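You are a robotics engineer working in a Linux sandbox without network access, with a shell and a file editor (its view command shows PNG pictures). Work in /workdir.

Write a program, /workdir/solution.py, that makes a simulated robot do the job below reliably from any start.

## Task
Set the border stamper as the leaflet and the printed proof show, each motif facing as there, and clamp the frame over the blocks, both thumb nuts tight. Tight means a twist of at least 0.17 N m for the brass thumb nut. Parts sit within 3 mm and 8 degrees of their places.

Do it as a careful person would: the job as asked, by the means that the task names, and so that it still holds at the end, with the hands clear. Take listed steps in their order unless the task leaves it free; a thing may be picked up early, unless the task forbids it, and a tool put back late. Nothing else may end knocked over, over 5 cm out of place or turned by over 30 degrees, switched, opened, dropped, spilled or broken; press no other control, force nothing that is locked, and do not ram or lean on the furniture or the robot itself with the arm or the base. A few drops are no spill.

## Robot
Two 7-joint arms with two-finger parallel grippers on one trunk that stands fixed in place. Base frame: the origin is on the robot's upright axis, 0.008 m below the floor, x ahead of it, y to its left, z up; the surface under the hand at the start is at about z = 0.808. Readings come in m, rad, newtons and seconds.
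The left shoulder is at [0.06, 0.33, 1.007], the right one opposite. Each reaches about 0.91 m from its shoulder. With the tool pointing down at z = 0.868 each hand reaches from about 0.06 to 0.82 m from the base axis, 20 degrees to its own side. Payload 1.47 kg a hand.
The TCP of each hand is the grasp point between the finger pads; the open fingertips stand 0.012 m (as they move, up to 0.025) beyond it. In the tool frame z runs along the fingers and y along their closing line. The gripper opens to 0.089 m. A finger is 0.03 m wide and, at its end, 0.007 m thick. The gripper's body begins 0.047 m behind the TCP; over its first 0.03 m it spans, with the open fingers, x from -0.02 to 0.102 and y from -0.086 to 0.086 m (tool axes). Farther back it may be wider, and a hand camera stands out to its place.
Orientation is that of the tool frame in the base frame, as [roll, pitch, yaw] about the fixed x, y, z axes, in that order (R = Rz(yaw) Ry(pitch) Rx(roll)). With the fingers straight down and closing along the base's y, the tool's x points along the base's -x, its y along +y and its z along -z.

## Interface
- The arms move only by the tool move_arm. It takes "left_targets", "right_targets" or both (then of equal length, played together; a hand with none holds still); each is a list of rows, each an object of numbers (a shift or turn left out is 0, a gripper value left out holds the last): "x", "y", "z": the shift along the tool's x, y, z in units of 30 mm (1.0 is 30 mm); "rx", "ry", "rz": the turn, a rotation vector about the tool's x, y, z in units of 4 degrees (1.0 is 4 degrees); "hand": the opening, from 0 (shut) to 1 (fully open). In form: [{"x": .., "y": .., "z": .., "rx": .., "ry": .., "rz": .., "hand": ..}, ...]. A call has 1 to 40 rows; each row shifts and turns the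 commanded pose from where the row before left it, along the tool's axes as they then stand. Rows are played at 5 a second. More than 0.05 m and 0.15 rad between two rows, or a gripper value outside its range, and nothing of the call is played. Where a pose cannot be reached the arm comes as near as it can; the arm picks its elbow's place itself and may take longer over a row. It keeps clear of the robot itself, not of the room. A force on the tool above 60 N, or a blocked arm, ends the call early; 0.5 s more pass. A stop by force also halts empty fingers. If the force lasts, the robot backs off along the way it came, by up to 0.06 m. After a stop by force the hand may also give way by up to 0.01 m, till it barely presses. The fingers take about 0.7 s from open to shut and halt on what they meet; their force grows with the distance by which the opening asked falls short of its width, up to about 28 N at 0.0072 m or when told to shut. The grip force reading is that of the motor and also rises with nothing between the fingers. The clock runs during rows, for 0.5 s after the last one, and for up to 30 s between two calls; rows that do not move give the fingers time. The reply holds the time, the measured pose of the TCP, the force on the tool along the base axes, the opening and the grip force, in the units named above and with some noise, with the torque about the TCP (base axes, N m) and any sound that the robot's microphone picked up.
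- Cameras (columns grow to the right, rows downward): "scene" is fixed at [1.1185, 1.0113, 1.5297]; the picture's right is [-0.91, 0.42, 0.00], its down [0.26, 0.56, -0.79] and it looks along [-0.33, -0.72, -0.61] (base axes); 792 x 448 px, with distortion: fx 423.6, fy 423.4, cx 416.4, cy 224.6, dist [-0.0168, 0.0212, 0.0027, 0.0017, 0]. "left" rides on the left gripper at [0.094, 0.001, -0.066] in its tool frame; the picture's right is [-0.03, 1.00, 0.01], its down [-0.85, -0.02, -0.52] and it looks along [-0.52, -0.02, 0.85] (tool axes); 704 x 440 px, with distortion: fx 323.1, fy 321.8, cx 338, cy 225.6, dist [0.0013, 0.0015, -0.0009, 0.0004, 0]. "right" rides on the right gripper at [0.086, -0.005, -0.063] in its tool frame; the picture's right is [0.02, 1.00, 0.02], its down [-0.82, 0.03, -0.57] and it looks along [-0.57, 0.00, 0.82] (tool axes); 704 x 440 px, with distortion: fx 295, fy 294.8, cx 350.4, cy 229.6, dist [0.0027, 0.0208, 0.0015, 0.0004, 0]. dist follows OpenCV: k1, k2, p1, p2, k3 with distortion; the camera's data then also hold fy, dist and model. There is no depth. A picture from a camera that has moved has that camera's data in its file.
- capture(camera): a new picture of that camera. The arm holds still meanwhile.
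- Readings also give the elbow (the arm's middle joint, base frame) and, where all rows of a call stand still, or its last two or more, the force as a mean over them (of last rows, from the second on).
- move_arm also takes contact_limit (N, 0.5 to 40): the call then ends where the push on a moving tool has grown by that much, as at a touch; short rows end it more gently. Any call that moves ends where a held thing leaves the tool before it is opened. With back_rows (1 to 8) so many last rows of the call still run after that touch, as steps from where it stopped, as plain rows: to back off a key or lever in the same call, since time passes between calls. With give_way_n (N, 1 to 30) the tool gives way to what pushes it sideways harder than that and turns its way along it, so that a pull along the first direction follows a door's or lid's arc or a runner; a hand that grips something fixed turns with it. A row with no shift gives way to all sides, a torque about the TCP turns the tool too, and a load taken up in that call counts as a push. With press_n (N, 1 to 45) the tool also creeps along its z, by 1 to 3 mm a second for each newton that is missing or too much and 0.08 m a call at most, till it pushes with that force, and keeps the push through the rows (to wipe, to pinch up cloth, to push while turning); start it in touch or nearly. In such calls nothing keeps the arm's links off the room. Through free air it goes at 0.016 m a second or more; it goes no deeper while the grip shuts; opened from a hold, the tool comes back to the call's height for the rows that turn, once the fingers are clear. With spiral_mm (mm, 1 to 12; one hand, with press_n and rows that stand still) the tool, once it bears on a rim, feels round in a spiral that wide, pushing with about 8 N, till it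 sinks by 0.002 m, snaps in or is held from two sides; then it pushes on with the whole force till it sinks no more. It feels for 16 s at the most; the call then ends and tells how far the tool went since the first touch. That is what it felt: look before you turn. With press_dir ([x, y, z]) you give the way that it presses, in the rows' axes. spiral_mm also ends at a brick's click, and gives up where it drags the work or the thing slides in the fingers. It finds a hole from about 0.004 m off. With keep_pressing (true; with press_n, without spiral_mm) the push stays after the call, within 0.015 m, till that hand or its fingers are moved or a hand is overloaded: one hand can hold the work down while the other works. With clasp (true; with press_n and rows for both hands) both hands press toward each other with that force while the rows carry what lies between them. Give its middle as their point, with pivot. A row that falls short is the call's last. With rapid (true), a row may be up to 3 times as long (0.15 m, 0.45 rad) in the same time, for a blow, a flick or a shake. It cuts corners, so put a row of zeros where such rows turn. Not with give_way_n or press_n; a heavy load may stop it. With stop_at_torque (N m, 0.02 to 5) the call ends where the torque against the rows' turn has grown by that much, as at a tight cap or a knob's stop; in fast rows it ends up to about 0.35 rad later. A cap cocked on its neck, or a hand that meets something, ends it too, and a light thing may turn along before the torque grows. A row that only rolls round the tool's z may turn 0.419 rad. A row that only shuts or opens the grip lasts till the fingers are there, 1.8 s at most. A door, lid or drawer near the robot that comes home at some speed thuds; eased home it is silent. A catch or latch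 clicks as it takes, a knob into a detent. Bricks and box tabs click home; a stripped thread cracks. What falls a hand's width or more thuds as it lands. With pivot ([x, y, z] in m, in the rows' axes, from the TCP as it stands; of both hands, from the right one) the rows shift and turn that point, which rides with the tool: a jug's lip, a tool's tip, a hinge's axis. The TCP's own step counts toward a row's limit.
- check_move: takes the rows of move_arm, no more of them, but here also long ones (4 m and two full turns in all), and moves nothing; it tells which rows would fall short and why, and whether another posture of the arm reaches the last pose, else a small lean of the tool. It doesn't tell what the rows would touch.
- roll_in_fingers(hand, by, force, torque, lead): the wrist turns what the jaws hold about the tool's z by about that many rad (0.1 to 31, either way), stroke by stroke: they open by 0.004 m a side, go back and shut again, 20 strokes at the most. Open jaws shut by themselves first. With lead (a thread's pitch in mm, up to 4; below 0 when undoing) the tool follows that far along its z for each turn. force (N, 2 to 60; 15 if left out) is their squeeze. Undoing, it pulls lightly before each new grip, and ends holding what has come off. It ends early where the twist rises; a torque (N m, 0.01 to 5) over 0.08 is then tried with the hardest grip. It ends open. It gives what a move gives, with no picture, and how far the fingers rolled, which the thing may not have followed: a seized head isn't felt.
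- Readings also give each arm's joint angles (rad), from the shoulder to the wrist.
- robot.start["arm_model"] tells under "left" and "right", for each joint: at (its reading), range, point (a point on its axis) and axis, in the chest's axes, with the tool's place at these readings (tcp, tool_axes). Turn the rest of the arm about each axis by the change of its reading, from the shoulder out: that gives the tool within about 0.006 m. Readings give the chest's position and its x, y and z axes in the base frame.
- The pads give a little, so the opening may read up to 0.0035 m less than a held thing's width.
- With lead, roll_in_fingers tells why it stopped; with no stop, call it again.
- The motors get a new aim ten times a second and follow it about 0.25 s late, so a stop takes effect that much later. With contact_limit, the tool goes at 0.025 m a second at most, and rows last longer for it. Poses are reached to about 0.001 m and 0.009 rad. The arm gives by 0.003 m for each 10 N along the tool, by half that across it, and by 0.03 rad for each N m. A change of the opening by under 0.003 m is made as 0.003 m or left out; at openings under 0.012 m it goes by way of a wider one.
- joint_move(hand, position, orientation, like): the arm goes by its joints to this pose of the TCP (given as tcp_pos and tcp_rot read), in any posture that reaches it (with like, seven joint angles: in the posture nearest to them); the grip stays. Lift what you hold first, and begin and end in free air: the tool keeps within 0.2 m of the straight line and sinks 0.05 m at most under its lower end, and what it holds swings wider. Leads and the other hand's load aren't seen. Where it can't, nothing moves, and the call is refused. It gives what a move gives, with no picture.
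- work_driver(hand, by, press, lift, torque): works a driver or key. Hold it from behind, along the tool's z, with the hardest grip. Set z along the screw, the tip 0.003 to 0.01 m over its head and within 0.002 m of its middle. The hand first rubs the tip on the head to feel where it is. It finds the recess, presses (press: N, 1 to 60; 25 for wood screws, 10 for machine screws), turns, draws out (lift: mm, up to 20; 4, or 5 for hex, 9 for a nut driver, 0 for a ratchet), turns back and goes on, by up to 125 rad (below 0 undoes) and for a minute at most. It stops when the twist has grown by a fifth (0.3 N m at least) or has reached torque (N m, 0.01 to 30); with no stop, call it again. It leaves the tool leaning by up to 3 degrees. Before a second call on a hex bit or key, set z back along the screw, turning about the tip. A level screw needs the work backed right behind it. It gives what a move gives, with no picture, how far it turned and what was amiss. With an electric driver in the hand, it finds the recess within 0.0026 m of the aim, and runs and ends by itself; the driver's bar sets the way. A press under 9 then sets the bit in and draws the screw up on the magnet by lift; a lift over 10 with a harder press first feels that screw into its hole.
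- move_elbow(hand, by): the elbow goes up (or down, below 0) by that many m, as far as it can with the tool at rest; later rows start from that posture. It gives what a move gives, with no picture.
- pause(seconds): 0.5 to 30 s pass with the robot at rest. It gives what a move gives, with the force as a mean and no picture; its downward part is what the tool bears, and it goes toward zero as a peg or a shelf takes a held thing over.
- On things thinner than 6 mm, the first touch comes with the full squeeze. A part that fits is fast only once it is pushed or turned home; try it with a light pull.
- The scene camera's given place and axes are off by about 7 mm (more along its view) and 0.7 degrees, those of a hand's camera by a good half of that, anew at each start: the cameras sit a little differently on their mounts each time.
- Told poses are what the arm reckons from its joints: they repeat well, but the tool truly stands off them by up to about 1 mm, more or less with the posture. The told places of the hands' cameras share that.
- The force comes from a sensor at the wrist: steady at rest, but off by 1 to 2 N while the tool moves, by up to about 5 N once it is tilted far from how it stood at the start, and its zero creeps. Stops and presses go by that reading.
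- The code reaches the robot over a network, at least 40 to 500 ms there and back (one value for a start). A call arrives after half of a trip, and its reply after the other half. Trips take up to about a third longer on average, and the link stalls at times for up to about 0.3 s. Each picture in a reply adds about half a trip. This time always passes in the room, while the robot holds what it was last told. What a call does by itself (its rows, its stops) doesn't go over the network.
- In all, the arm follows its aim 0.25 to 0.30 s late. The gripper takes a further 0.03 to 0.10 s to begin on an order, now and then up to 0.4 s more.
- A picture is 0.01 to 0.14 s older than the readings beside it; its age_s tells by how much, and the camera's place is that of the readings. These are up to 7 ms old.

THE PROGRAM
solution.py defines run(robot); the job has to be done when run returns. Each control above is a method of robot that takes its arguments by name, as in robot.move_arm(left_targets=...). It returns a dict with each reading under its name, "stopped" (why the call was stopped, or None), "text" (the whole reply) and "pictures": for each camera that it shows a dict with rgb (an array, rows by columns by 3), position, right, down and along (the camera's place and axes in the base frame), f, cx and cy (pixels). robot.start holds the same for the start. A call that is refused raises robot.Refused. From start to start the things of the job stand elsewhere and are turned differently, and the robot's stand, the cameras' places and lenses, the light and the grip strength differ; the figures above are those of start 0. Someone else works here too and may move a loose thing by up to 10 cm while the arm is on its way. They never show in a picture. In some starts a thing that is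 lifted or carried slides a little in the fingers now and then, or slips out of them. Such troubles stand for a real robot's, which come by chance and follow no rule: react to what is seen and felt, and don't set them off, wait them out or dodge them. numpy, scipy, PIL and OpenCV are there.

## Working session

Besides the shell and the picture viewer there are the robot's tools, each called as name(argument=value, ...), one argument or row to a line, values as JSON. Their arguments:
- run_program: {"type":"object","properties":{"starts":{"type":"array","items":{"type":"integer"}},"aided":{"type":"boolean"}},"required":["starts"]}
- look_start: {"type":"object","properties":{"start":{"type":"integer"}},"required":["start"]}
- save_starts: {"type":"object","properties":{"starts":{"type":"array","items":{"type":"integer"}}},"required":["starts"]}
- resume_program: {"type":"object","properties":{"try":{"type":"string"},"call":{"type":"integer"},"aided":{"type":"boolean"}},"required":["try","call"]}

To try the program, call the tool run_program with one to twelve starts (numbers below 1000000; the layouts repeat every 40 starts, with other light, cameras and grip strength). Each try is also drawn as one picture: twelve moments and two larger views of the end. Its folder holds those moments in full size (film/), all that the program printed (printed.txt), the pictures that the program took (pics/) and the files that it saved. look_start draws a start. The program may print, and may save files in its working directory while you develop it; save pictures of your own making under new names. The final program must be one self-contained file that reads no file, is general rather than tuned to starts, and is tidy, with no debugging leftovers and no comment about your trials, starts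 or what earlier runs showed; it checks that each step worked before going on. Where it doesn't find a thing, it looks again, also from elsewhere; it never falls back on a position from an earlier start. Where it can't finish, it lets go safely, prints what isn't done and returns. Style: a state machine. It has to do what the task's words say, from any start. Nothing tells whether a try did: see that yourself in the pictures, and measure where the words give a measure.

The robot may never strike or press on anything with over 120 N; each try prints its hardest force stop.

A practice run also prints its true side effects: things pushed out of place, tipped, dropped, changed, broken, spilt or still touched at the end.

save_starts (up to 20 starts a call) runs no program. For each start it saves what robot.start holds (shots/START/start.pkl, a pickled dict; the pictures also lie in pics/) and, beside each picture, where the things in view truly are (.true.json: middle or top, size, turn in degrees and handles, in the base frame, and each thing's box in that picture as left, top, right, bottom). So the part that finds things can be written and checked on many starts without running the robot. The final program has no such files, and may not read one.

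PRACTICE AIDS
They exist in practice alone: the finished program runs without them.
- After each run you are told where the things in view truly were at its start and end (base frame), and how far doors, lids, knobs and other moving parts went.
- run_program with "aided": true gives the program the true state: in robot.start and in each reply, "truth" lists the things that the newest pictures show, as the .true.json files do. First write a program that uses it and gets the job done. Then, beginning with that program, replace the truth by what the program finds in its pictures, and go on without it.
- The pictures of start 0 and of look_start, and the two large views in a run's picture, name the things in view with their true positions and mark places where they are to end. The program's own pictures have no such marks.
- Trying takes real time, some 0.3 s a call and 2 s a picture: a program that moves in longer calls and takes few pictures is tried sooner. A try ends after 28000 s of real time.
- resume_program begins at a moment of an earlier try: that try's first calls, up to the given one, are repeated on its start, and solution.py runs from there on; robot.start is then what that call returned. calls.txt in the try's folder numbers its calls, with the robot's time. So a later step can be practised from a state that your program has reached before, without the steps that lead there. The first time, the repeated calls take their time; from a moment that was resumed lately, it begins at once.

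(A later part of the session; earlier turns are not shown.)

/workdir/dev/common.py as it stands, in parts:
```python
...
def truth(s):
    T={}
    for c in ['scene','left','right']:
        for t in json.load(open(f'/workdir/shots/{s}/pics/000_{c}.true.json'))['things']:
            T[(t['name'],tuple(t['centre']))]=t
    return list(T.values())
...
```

View /workdir/view/a.png

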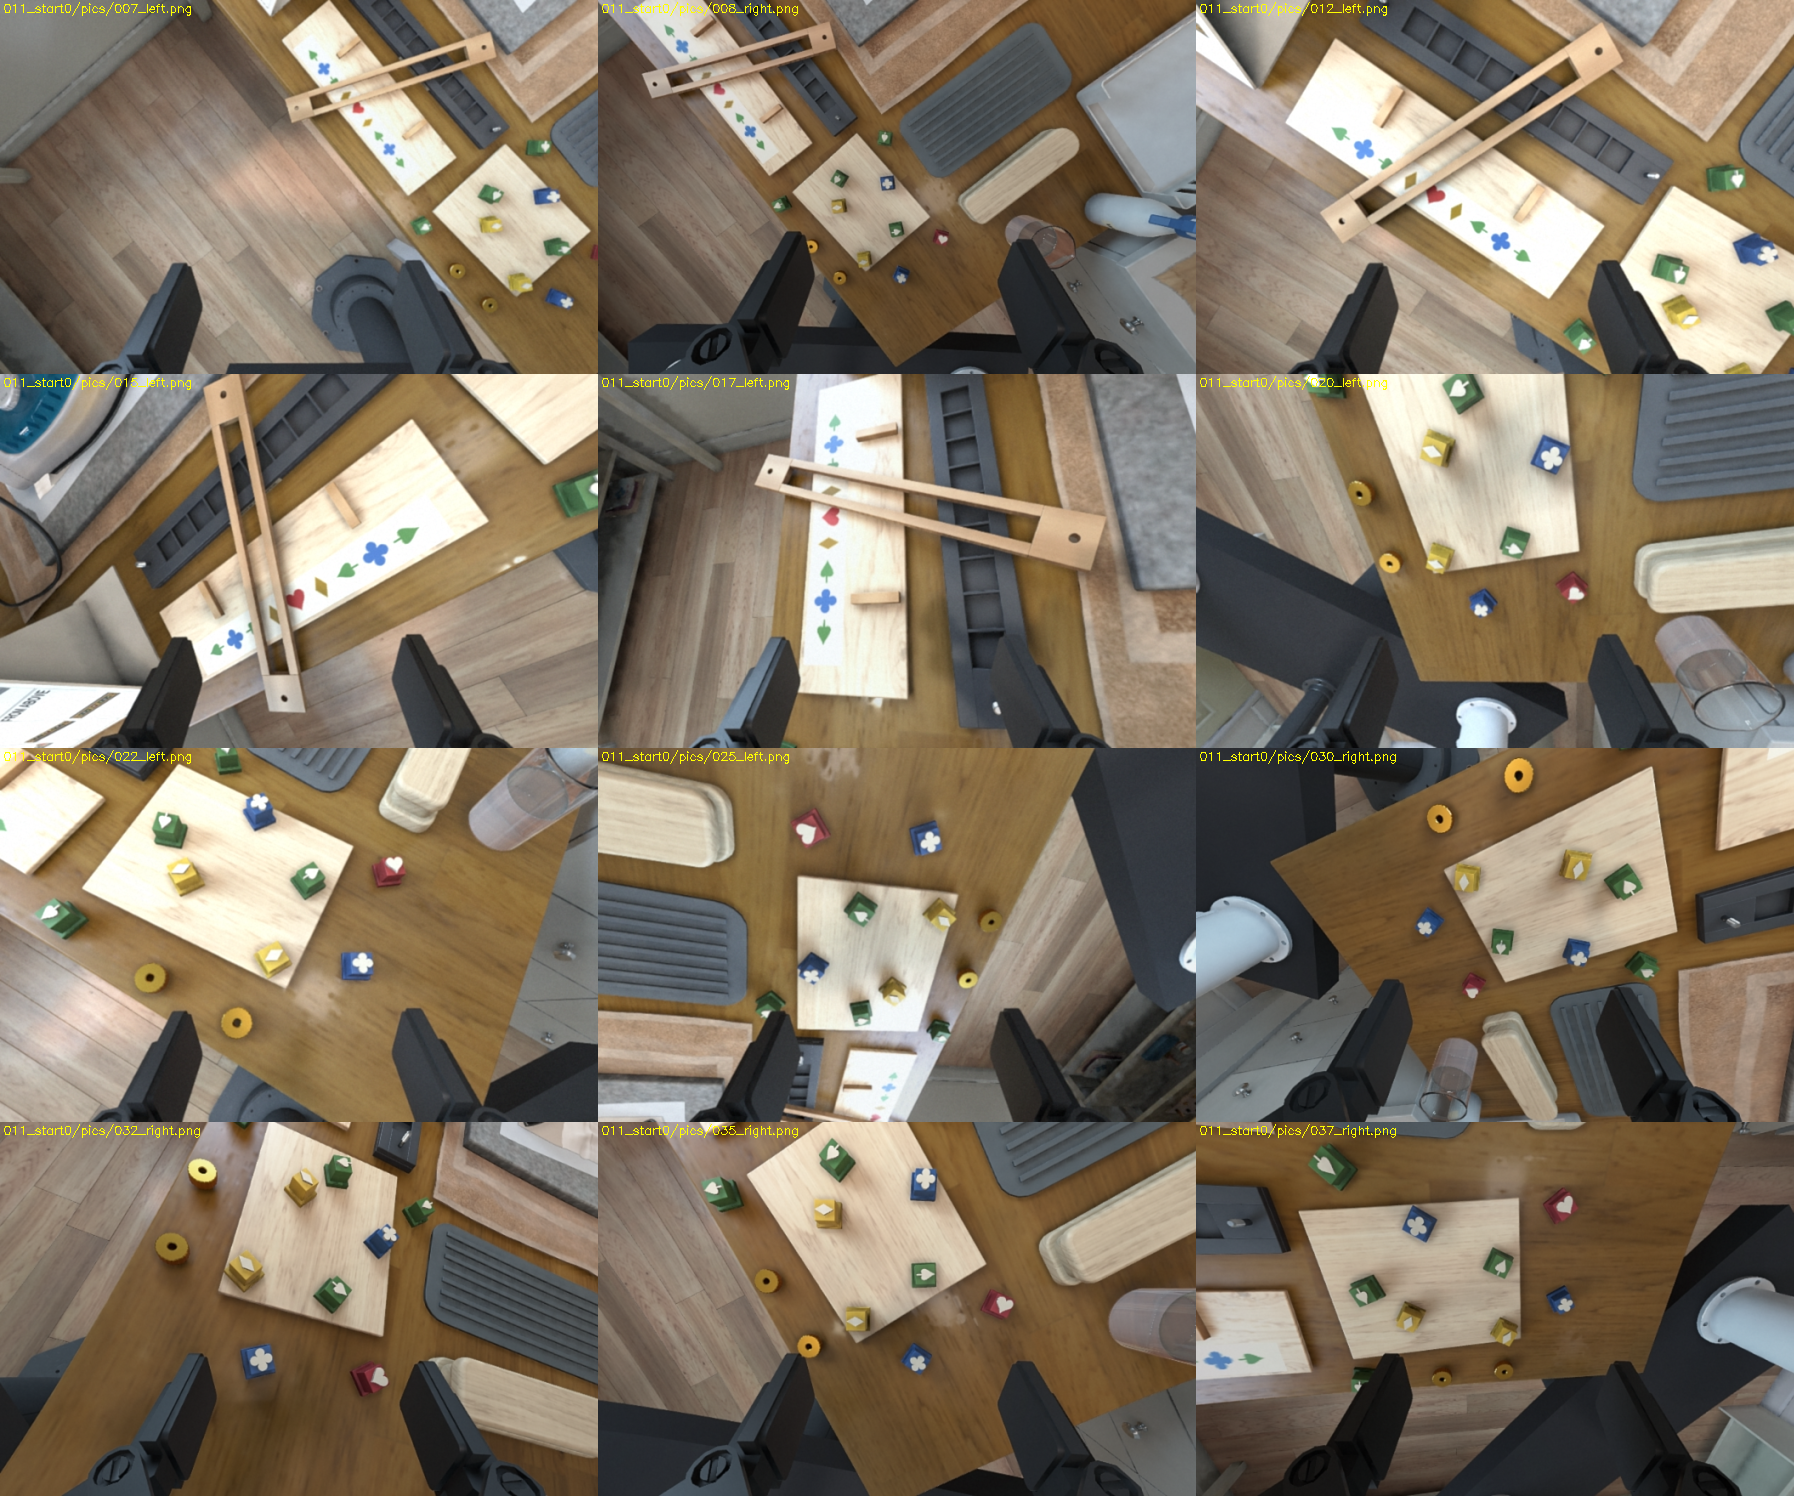

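```bash
cd /workdir; ls; ls src dev runs; cat src/10_base.py; cat src/50_hand.py
```

```text
dev
pics
runs
shots
solution.py
src
start0
view
dev:
P25.pkl
ba.py
cal25.npy
common.py
exp1.py
exp2.py
lib0.py
map.py
mont.py
stats.py
stats2.py

runs:
002_start1
004_start16
005_start25
006_start25
007_start25
008_start0
009_start25
010_start25
011_start0
011_start1
011_start7

src:
10_base.py
50_hand.py
"""Sets the border stamper after its printed proof and clamps it with frame and thumb nuts.

Lengths are in metres and angles in radians; a pose is a 4 x 4 matrix in the base frame.
The file runs from geometry over seeing, moving and planning to the state machine, Job.
"""
import copy
import itertools
from dataclasses import dataclass

import cv2
import numpy as np
from scipy import ndimage
from scipy.spatial.transform import Rotation

MM = 0.001
DEG = np.pi / 180
X, Y, Z = np.eye(3)


# ---------------------------------------------------------------- geometry

def unit(v):
    return v / np.maximum(np.linalg.norm(v, axis=-1, keepdims=True), 1e-12)


def dot(a, b):
    return (a * b).sum(-1)


def wrap(angle):
    return (angle + np.pi) % (2 * np.pi) - np.pi


def shift(x=0.0, y=0.0, z=0.0):
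    pose = np.eye(4)
    pose[:3, 3] = x, y, z
    return pose


def turn(vector):
    pose = np.eye(4)
    pose[:3, :3] = cv2.Rodrigues(np.array(vector, float))[0]
    return pose


def flat_pose(position, yaw):
    return shift(*position) @ turn(Z * yaw)


def inv(pose):
    return np.linalg.inv(pose)


def apply(pose, points):
    """Points through one pose, or through each pose of a stack."""
    moved = np.asarray(points) @ np.swapaxes(pose[..., :3, :3], -1, -2)
    return moved + (pose[:3, 3] if pose.ndim == 2 else pose[..., None, :3, 3])


def place_of(pose):
    return pose[..., :3, 3]


def yaw_of(pose):
    return np.arctan2(pose[..., 1, 0], pose[..., 0, 0])


def tilt_of(pose):
    return np.arccos(np.clip(pose[..., 2, 2], -1, 1))


def turn_of(pose):
    return Rotation.from_matrix(pose[:3, :3]).as_rotvec()


def gap(a, b):
    """Distance and angle between two poses."""
    step = inv(a) @ b
    return np.linalg.norm(place_of(step)), np.linalg.norm(turn_of(step))


def swing(a, b):
    """Rotation vector of the shortest turn from direction a to direction b."""
    axis = np.cross(a, b)
    if np.linalg.norm(axis) < 1e-9:
        return np.zeros(3) if a @ b > 0 else np.pi * unit(np.cross(a, np.roll(a, 1) + X))
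    return unit(axis) * np.arctan2(np.linalg.norm(axis), a @ b)


def at_height(pose, z):
    return shift(z=z - pose[2, 3]) @ pose


def grid(*axes):
    return np.stack(np.meshgrid(*axes, indexing="ij"), -1).reshape(-1, len(axes))


@dataclass
class Box:
    """A box between two corners, given in the axes of a pose."""
    pose: np.ndarray
    low: np.ndarray
    high: np.ndarray

    @classmethod
    def slab(cls, length, width, bottom, top, x=0.0, y=0.0):
        return cls(np.eye(4), np.array([x - length / 2, y - width / 2, bottom]),
                   np.array([x + length / 2, y + width / 2, top]))

    def at(self, pose):
        return Box(pose @ self.pose, self.low, self.high)

    def corners(self):
        return apply(self.pose, grid(*zip(self.low, self.high)))

    def distance(self, points, axes=3):
        """Signed distance of points; with two axes, that from the box's outline."""
        local = apply(inv(self.pose), points)
        out = np.maximum(self.low - local, local - self.high)[..., :axes]
        return np.linalg.norm(np.maximum(out, 0), axis=-1) + np.minimum(out.max(-1), 0)


class Setback(Exception):
    """A step did not work out; the job looks at the table anew and goes on from there."""


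class Stuck(Exception):
    """The job cannot be finished."""


# ---------------------------------------------------------------- the arms

OPEN = 0.089
FINGER_WIDTH = 0.031


def fingertip(opening):
    """How far the fingertips stand beyond the TCP; they ride on swinging links."""
    return np.sqrt(0.055 ** 2 - (opening / 2 - 0.0089) ** 2) - 0.0297


def finger_boxes(opening):
    """Tips, shanks and links of both fingers, in the tool's axes."""
    tip = fingertip(opening)
    return [Box.slab(FINGER_WIDTH, outer - inner, tip - back, tip - front,
                     y=side * (opening + inner + outer) / 2)
            for side in (1, -1)
            for inner, outer, front, back in ((0, 0.007, 0, 0.015), (0, 0.014, 0.015, 0.037),
                                              (0, 0.024, 0.037, 0.05), (0, 0.045, 0.05, 0.08))]


def tool_pose(position, heading, lean=0.0):
    """The tool pointing down, its camera side towards heading, its fingers leaning out that way."""
    return flat_pose(position, heading) @ turn(X * np.pi) @ turn(Y * lean)


class Arm:
    """Tells the posture in which an arm, with its elbow up, holds the tool at a pose."""

    def __init__(self, model, chest):
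        points, axes = np.array(model["point"]), np.array(model["axis"])
        tool_z = unit(np.array(model["tcp"]) - points[6])
        hand = np.array(model["tcp"]) - points[5]
        self.shoulder = points[1] + chest
        self.upper = np.linalg.norm(points[3] - points[1])
        self.fore = np.linalg.norm(points[5] - points[3])
        self.hand_length = hand @ tool_z
        self.hand_offset = np.linalg.norm(np.cross(hand, tool_z))
        self.upper_kink = np.arccos(abs(unit(points[3] - points[1]) @ axes[2]))
        self.fore_kink = np.arccos(abs(unit(points[5] - points[3]) @ axes[4]))
        self.sense = np.sign(axes[6] @ tool_z)

    def posture(self, poses):
        """Joint angles, and the distance from shoulder to wrist."""
        tool_x, tool_z = poses[..., :3, 0], poses[..., :3, 2]
        flange = place_of(poses) - self.hand_length * tool_z - self.shoulder
        forearm = unit(flange * (1, 1, 0))
        for _ in range(8):
            outward = unit(forearm - dot(forearm, tool_z)[..., None] * tool_z)
            wrist = flange - self.hand_offset * outward
            span = np.linalg.norm(wrist, axis=-1)
            rise = np.arcsin(wrist[..., 2] / span)
            drop = rise - self._corner(self.fore, span, self.upper) - self.fore_kink
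            ahead = unit(wrist * (1, 1, 0))
            forearm = ahead * np.cos(drop)[..., None] + Z * np.sin(drop)[..., None]
        lift = rise + self._corner(self.upper, span, self.fore) + self.upper_kink
        side = np.cross(Z, ahead)
        joints = np.stack([
            self.sense * np.arctan2(ahead[..., 1], ahead[..., 0]),
            np.pi / 2 - lift,
            np.zeros_like(lift),
            lift - drop,
            self.sense * np.arctan2(dot(tool_z, side), dot(tool_z, np.cross(side, forearm))),
            np.arccos(np.clip(dot(forearm, tool_z), -1, 1)),
            self.sense * np.arctan2(dot(np.cross(outward, tool_x), tool_z), dot(outward, tool_x))], -1)
        return joints, span

    @staticmethod
    def _corner(a, b, opposite):
        return np.arccos(np.clip((a * a + b * b - opposite * opposite) / (2 * a * b), -1, 1))

    def ease(self, poses):
        """1 for a pose well within reach, falling through 0 at the limits."""
        joints, span = self.posture(poses)
        margins = [(self.upper + self.fore - 0.009 - span) / 0.04, (span - 0.17) / 0.05,
                   (joints[..., 5] - 0.3) / 0.3, (1.7 - abs(joints[..., 4])) / 0.5,
                   (2.75 - abs(joints[..., 6])) / 0.7]
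        return np.minimum(np.min(margins, axis=0), 1)


class Hand:
    """Moves one hand and keeps its latest readings."""

    def __init__(self, robot, name):
        self.robot, self.name, self.reading = robot, name, robot.start
        self.arm = Arm(robot.start["arm_model"][name], np.array(robot.start["chest position"]))
        self.side = np.sign(self.arm.shoulder[1])
        self.mount_error = np.eye(4)
        self.load = None

    def read(self, key):
        return np.array(self.reading[f"{self.name}_{key}"])

    @property
    def pose(self):
        return shift(*self.read("tcp_pos")) @ turn(Rotation.from_euler("xyz", self.read("tcp_rot")).as_rotvec())

    @property
    def opening(self):
        return float(self.read("grip_width"))

    def call(self, control, **arguments):
        self.reading = getattr(self.robot, control)(**arguments)
        return self.reading["stopped"]

    def rows(self, rows, **options):
        return self.call("move_arm", **{f"{self.name}_targets": rows}, **options)

    def follow(self, poses, opening=None, **options):
        """Runs through closely spaced poses; gives the reason if it was stopped."""
        rows = []
        for before, after in zip([self.pose] + poses, poses):
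            step = inv(before) @ after
            values = np.r_[place_of(step) / 0.03, turn_of(step) / (4 * DEG)]
            rows.append(dict(zip(("x", "y", "z", "rx", "ry", "rz"), map(float, values))))
        if opening is not None:
            rows[0]["hand"] = float(min(opening / OPEN, 1))
        for first in range(0, len(rows), 40):
            stopped = self.rows(rows[first:first + 40], **options)
            if stopped:
                return stopped
        return None

    def way(self, start, goal, pace=0.04, roll=None):
        """Poses from start to goal, turning the way round that the wrist's range allows."""
        lean = swing(start[:3, 2], goal[:3, 2])
        twist = turn_of(inv(turn(lean) @ start) @ goal)[2]
        rolls = self.arm.posture(np.array([start, goal]))[0][:, 6]
        wanted = self.arm.sense * (rolls[1] - (rolls[0] if roll is None else roll))
        twist = wanted + wrap(twist - wanted)
        travel = place_of(goal) - place_of(start)
        count = int(np.ceil(max(np.linalg.norm(travel) / pace, np.hypot(np.linalg.norm(lean), twist) / 0.14, 1)))
        rotation = shift(*-place_of(start)) @ start
        return [shift(*place_of(start) + s * travel) @ turn(s * lean) @ rotation @ turn(s * twist * Z)
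                for s in np.arange(1, count + 1) / count]

    def move(self, *goals, pace=0.04, opening=None, **options):
        """Goes through free air by straight legs."""
        poses = self.way(self.pose, goals[0], pace, self.read("joint angles")[6])
        for start, goal in zip(goals, goals[1:]):
            poses += self.way(start, goal, pace)
        stopped = self.follow(poses, opening, **options)
        distance, angle = gap(self.pose, goals[-1])
        if stopped or distance > 0.012 or angle > 0.08:
            raise Setback(f"the {self.name} hand did not arrive: {stopped or 'out of reach'}")

    def settle(self, goal, within=0.4 * MM):
        """Corrects what is left of a move's error."""
        for _ in range(4):
            distance, angle = gap(self.pose, goal)
            if np.linalg.norm((place_of(self.pose) - place_of(goal))[:2]) < within and distance < 2 * MM and angle < 0.012:
                return
            self.move(goal, pace=0.01)

    def feel(self, goal, force=3.0, pace=0.002):
        """Goes slowly towards a goal; tells whether it touched something on the way."""
        return bool(self.follow(self.way(self.pose, goal, pace), contact_limit=force))

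    def grip(self, opening):
        self.rows([{"hand": float(min(opening / OPEN, 1))}])
```

```bash
cd /workdir; cat dev/exp2.py; cat dev/common.py; cat dev/ba.py; cat dev/mont.py
```

```text
import pickle
def run(robot):
    L=Hand(robot,'left');R=Hand(robot,'right')
    T=robot.start['truth']
    bed=[t for t in T if t['name']=='stamper bed'][0]
    z0=bed['foot_top_z'][0]
    B=flat_pose(bed['centre'][:2]+[z0],bed['yaw']*DEG)
    data=[]
    def cap(h,tag):
        r=robot.capture(camera=h.name);data.append((tag,h.name,r['pictures'][h.name],h.pose,h.opening,r['truth']))
    def mount(h):
        p=robot.start['pictures'][h.name];C=shift(*p['position']);C[:3,:3]=Rotation.from_matrix(np.array([p['right'],p['down'],p['along']]).T).as_matrix()
        return inv(h.pose)@C
    M={h:mount(h) for h in (L,R)}
    def look(h,tag,target,dist,heading,sx,sy):
        radial=np.arctan2(*(target-h.arm.shoulder)[1::-1])
        best=None
        for dh,a,b in grid([0,-.3,.3,-.6,.6],np.arange(-.8,.61,.1),np.arange(-.6,.61,.1)):
            d=turn(Z*radial)[:3,:3]@unit(np.array([a,b,1]))
            C=turn(swing(Z,d))@turn(Z*(radial+heading+dh-np.pi/2))@turn(X*(np.pi-0.12))
            P=shift(*target+dist*d)@C@inv(M[h])
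            c=abs(dh)*.5+np.hypot(a-sx,b-sy)
            if (best is None or c<best[0]) and h.arm.ease(P)>0.2 and P[2,3]>z0+0.1 and apply(inv(B),place_of(P))[0]>-0.07: best=c,P
        if best: h.move(best[1]);cap(h,tag)
    park=lambda h:h.move(at_height(h.pose,max(h.pose[2,3],1.0)) if h.arm.ease(at_height(h.pose,1.0))>0 else h.pose,tool_pose([0.25,h.side*0.52,1.17],h.side*0.8))
    L.move(tool_pose([0.4,0.35,1.18],np.pi),tool_pose([0.54,0.3,1.19],0,0.5));R.move(tool_pose([0.4,-0.3,1.18],np.pi),tool_pose([0.54,-0.15,1.19],0,0.5))
    cap(L,'high');cap(R,'high')
    park(R)
    for a in ((0.3,0,0,0),(0.28,-1.2,-0.4,-0.1),(0.27,0.9,0,-0.45)): look(L,'bed',apply(B,[0.01,-0.08,0]),*a)
    c=apply(B,[0.38,-0.075,0])
    for a in ((0.3,1.4,0.2,0.35),(0.27,0.2,-0.45,0),(0.3,-1.4,0.2,-0.3)): look(L,'parts',c,*a)
    park(L)
    for a in ((0.3,1.4,0.2,0.35),(0.25,0.5,-0.5,0),(0.28,-0.3,0,0),(0.3,-1.4,0.2,-0.3)): look(R,'parts',c,*a)
    pickle.dump((robot.start,data),open('data.pkl','wb'))
    if abs(bed['centre'][0]-0.798)<1e-6:
        g=shift(0.15,0,0.0235)@turn(Z*np.pi)@turn(X*np.pi)@turn(Y*0.15)
        print(R.arm.ease(B@g))
        R.move(shift(z=0.06)@B@g,opening=0.072);R.move(B@g,pace=0.01);R.grip(0)
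        P=lambda s,a,y:B@shift(-0.16+s)@turn(Z*y)@turn(-Y*a)@shift(0.16)@g
        for q in ((0,0.02,0),(0,0.17,0),(0.06,0.17,-0.03),(0.06,0.17,-0.1),(0.06,0.17,0),(0,0.17,0),(0,0.0,0)):
            R.move(P(*q),pace=0.005);r=robot.capture(camera='right')
            print(q,R.read('contact_force'),R.read('wrist_torque'),R.opening,apply(P(*q)@inv(g),[0,0,0.0175]).round(4),[t for t in r['truth'] if t['name']=='stamper bed'])
        R.grip(0.072);R.move(shift(z=0.06)@B@g)
import json,glob,pickle,numpy as np,cv2
def truth(s):
    T={}
    for c in ['scene','left','right']:
        for t in json.load(open(f'/workdir/shots/{s}/pics/000_{c}.true.json'))['things']:
            T[(t['name'],tuple(t['centre']))]=t
    return list(T.values())
def start(s): return pickle.load(open(f'/workdir/shots/{s}/start.pkl','rb'))
def proj(p,X):
    R=np.array([p['right'],p['down'],p['along']]);q=(X-np.array(p['position']))@R.T
    z=np.maximum(q[...,2],1e-3);x=q[...,0]/z;y=q[...,1]/z
    k1,k2,p1,p2,k3=p['dist'];r=np.minimum(x*x+y*y,3);g=1+k1*r+k2*r*r+k3*r**3
    return np.stack([p['f']*(x*g+2*p1*x*y+p2*(r+2*x*x))+p['cx'],p['fy']*(y*g+p1*(r+2*y*y)+2*p2*x*y)+p['cy']],-1)
def ortho(p,o,ex,ey,w,h,res):
    a,b=np.meshgrid((np.arange(w)-w/2)*res,(np.arange(h)-h/2)*res)
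    X=o+a[...,None]*ex+b[...,None]*ey
    uv=proj(p,X).astype(np.float32)
    return cv2.remap(p['rgb'],uv[...,0],uv[...,1],cv2.INTER_CUBIC)
# feature based hand-eye calibration, for measuring the parts
from common import *
import sys
from scipy.optimize import least_squares
from scipy.spatial.transform import Rotation as Rot
P=[pickle.load(open(f,'rb'))['pictures']['left'] for f in sorted(glob.glob('../runs/007_start25/cap*.pkl'))][:-1]
sift=cv2.SIFT_create(contrastThreshold=0.01)
F=[]
for p in P:
    g=cv2.cvtColor(p['rgb'],cv2.COLOR_RGB2GRAY);m=np.full(g.shape,255,np.uint8);m[285:,130:290]=0;m[285:,480:650]=0
    k,d=sift.detectAndCompute(g,m);xy=np.array([a.pt for a in k])-0.25
    K=np.array([[p['f'],0,p['cx']],[0,p['fy'],p['cy']],[0,0,1]])
    n=cv2.undistortPointsIter(xy[:,None],K,np.array(p['dist']),None,None,(3,30,1e-9))[:,0]
    F.append((np.c_[n,np.ones(len(n))],d))
def cam(p,x):
    R=Rot.from_matrix(np.array([p['right'],p['down'],p['along']]).T).as_matrix()
    return np.array(p['position'])+R@x[:3],R@Rot.from_rotvec(x[3:6]).as_matrix()
M=[]
for i in range(len(P)):
    for j in range(i):
        m=cv2.BFMatcher().knnMatch(F[i][1],F[j][1],k=2);m=[a for a,b in m if a.distance<.7*b.distance]
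        if len(m)>8:M.append((i,j,F[i][0][[a.queryIdx for a in m]],F[j][0][[a.trainIdx for a in m]]))
def res(x):
    C=[cam(p,x) for p in P];o=[]
    for i,j,a,b in M:
        a=(a*[1+x[6],1+x[6],1])@C[i][1].T;b=(b*[1+x[6],1+x[6],1])@C[j][1].T;t=C[i][0]-C[j][0]
        n=np.cross(a,t);m=np.cross(b,t)
        o.append(300*(n*b).sum(1)/np.sqrt((n*n).sum(1)+(m*m).sum(1)))
    return np.concatenate(o)
x=np.zeros(7)
for n,ss in((6,(8,6,4,3,2,1,.5,.5,.5)),(7,(.5,.5,.5)),(6,(.5,.5,.5))):
    if n==6:x[6]=0
    for s in ss:
        r=res(x);J=np.stack([(res(x+np.eye(7)[k]*1e-5)-r)/1e-5 for k in range(n)],1);w=1/(1+(r/s)**2)**2
        H=(J*w[:,None]).T@J+np.eye(n)/.005**2;x[:n]-=np.linalg.solve(H,(J*w[:,None]).T@r+x[:n]/.005**2)
    r=res(x);print(x.round(5),len(r),np.median(abs(r)),(abs(r)<1).mean(),np.sqrt(np.diag(np.linalg.inv(H))).round(5))
np.save('cal25.npy',x);print(P[0]['f'],P[0]['dist'])
for p in P:
    C,R=cam(p,x);p['position']=C;p['right'],p['down'],p['along']=R.T
pickle.dump(P,open('P25.pkl','wb'))
a=np.radians(-88);u=np.array([np.cos(a),np.sin(a),0]);v=np.array([-u[1],u[0],0])
def grid(im,res):
    im=np.clip((im/255.)**.7*290,0,255).astype(np.uint8)[...,::-1].copy();h,w=im.shape[:2]
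    for k in range(-40,41):
        for l in range(-40,41):
            cv2.circle(im,(int(w/2+k*.005/res),int(h/2+l*.005/res)),1,(0,0,255) if k==0 or l==0 else (255,255,0),-1)
    return im
A=grid(ortho(P[0],np.array([.425,.547,.799+.014])+u*.13,u,-v,900,500,.000125),.000125)
B=grid(ortho(P[12],np.array([.341,.55,.823])+u*.13,u,-v,900,500,.000125),.000125)
o=[]
for i,c,y in((18,[.433,.291],-135),(22,[.389,.229],179),(26,[.453,.175],-94),(30,[.453,.126],-133)):
    a=np.radians(y);u=np.array([np.cos(a),np.sin(a),0]);v=np.array([-u[1],u[0],0])
    o.append(grid(ortho(P[i],np.array(c+[.8305]),u,-v,450,450,.00007),.00007))
n=[cv2.resize(P[i]['rgb'][y-45:y+45,x-45:x+45,::-1],None,fx=5,fy=5,interpolation=cv2.INTER_CUBIC) for i,x,y in((15,385,220),(16,380,205),(20,245,140),(16,520,175))]
cv2.imwrite('../view/a.png',np.vstack([np.hstack([A,B]),np.hstack(o),np.hstack(n)]))
import sys,cv2,numpy as np
out=sys.argv[1]; cols=int(sys.argv[2]); sc=float(sys.argv[3])
ims=[cv2.imread(f) for f in sys.argv[4:]]
h=max(i.shape[0] for i in ims); w=max(i.shape[1] for i in ims)
o=[]
for f,i in zip(sys.argv[4:],ims):
    c=np.zeros((h,w,3),np.uint8); c[:i.shape[0],:i.shape[1]]=i
    c=cv2.resize(c,None,fx=sc,fy=sc,interpolation=cv2.INTER_CUBIC if sc>1 else cv2.INTER_AREA)
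    cv2.putText(c,'/'.join(f.split('/')[-3:]),(3,12),0,0.4,(0,255,255),1)
    o.append(c)
while len(o)%cols: o.append(o[0]*0)
cv2.imwrite(out,np.vstack([np.hstack(o[i:i+cols]) for i in range(0,len(o),cols)]))
```

View /workdir/start0/pics/000_scene.png

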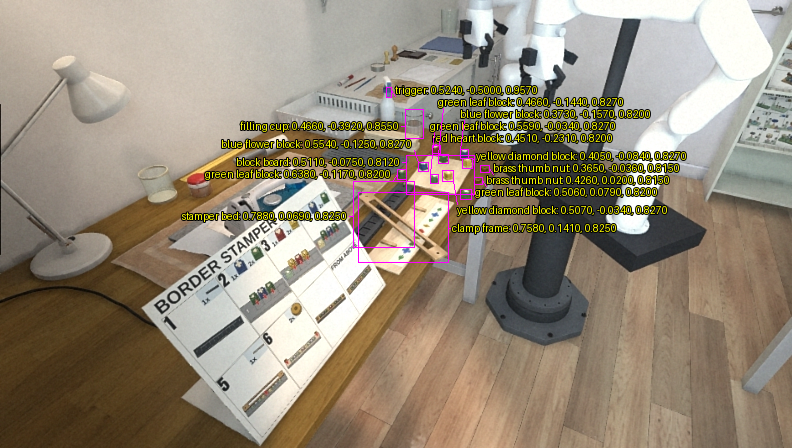

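```bash
cd /workdir/dev; cat > t.py <<'E'
from common import *
print(np.load('cal25.npy'))
st,D=pickle.load(open('../runs/011_start0/data.pkl','rb'))
print([(d[0],d[1]) for d in D])
a=D[2][2]['rgb'];b=D[-2][2]['rgb']
top=np.hstack([a,b])
def z(im): return cv2.resize((255*(im[250:440,100:640]/255.)**.6).astype(np.uint8),(1408,495),interpolation=cv2.INTER_CUBIC)
cv2.imwrite('../view/a.png',np.vstack([top,z(a),z(b)])[...,::-1])
E
timeout 100 python t.py
```

```text
[ 0.00029489 -0.00153843 -0.00189464  0.00213033  0.00277194 -0.00457832
  0.        ]
[('high', 'left'), ('high', 'right'), ('bed', 'left'), ('bed', 'left'), ('bed', 'left'), ('parts', 'left'), ('parts', 'left'), ('parts', 'left'), ('parts', 'right'), ('parts', 'right'), ('parts', 'right'), ('parts', 'right')]
```

View /workdir/view/a.png

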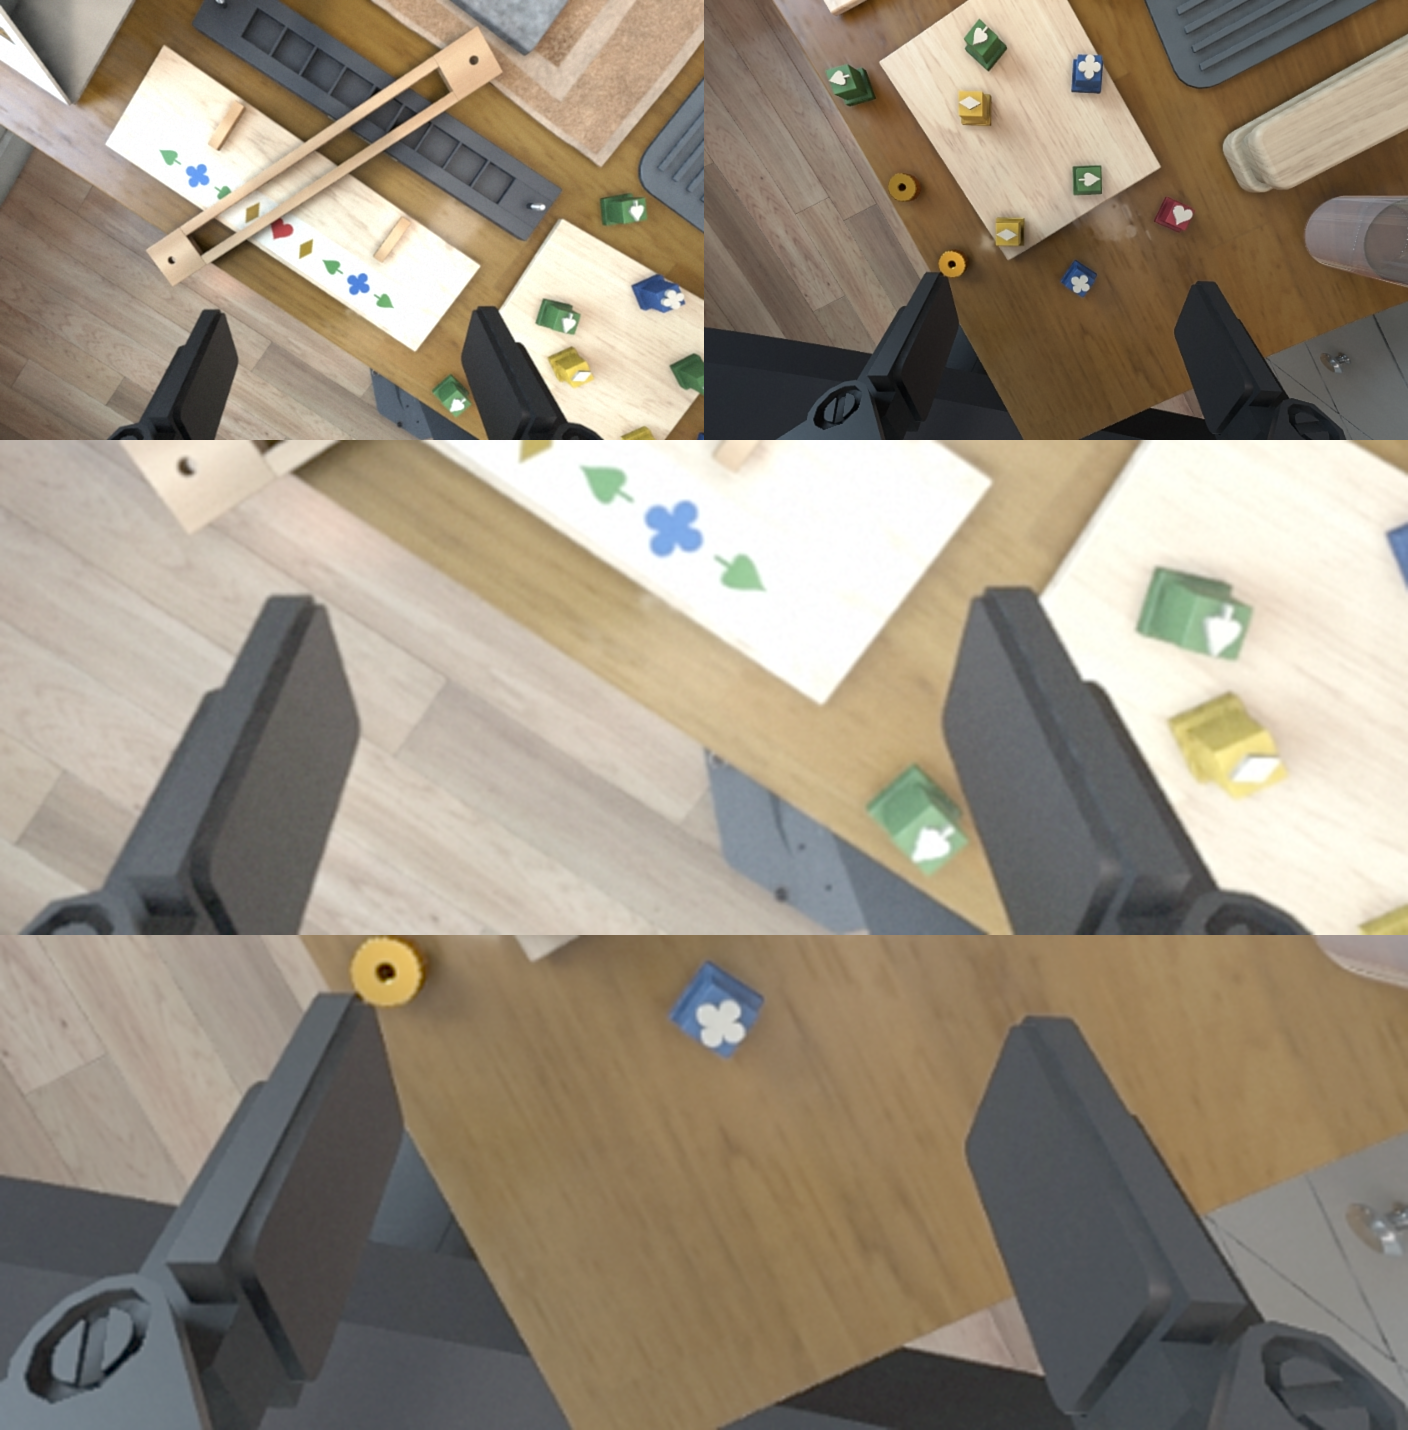

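```bash
cd /workdir/dev; cat > t.py <<'E'
from common import *
P=pickle.load(open('P25.pkl','rb'))
g=lambda im:(255*(im/255.)**.7).astype(np.uint8)
ims=[g(P[i]['rgb']) for i in (1,3,7,11,16,19)]
cv2.imwrite('../view/a.png',np.vstack([np.hstack(ims[i:i+2]) for i in (0,2,4)])[...,::-1])
for t in truth(25): print(t['name'],t['centre'],t['size'],t.get('yaw'),t.get('tilt'),t.get('foot_top_z'))
E
timeout 100 python t.py
```

```text
stamper bed [0.425, 0.547, 0.817] [0.35, 0.056, 0.035] -88.0 0 [0.799, 0.834]
green leaf block [0.335, 0.051, 0.811] [0.026, 0.026, 0.023] 65.0 0 [0.799, 0.823]
blue flower block [0.265, 0.18, 0.811] [0.026, 0.026, 0.023] 178.0 0 [0.799, 0.823]
green leaf block [0.26, 0.135, 0.811] [0.026, 0.026, 0.023] -133.0 0 [0.799, 0.823]
yellow diamond block [0.389, 0.229, 0.819] [0.026, 0.026, 0.023] 179.0 0 [0.808, 0.831]
red heart block [0.433, 0.291, 0.819] [0.026, 0.026, 0.023] -135.0 0 [0.808, 0.831]
yellow diamond block [0.491, 0.219, 0.815] [0.026, 0.026, 0.023] 93.0 28 [0.799, 0.832]
green leaf block [0.256, 0.257, 0.811] [0.026, 0.026, 0.023] 72.0 0 [0.799, 0.823]
blue flower block [0.453, 0.175, 0.819] [0.026, 0.026, 0.023] -94.0 0 [0.808, 0.831]
green leaf block [0.453, 0.126, 0.819] [0.026, 0.026, 0.023] -133.0 0 [0.808, 0.831]
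clamp frame [0.341, 0.55, 0.819] [0.346, 0.042, 0.008] -89.0 0 [0.815, 0.823]
brass thumb nut [0.434, 0.065, 0.807] [0.026, 0.026, 0.015] 14.0 0 [0.799, 0.814]
brass thumb nut [0.478, 0.333, 0.811] [0.026, 0.026, 0.015] 172.0 51 [0.794, 0.828]
proof board [0.316, 0.549, 0.807] [0.35, 0.105, 0.016] -89.0 0 [0.799, 0.815]Traceback (most recent call last):
  File "/workdir/dev/t.py", line 6, in <module>
    for t in truth(25): print(t['name'],t['centre'],t['size'],t.get('yaw'),t.get('tilt'),t.get('foot_top_z'))
                                                    ~^^^^^^^^
KeyError: 'size'
```

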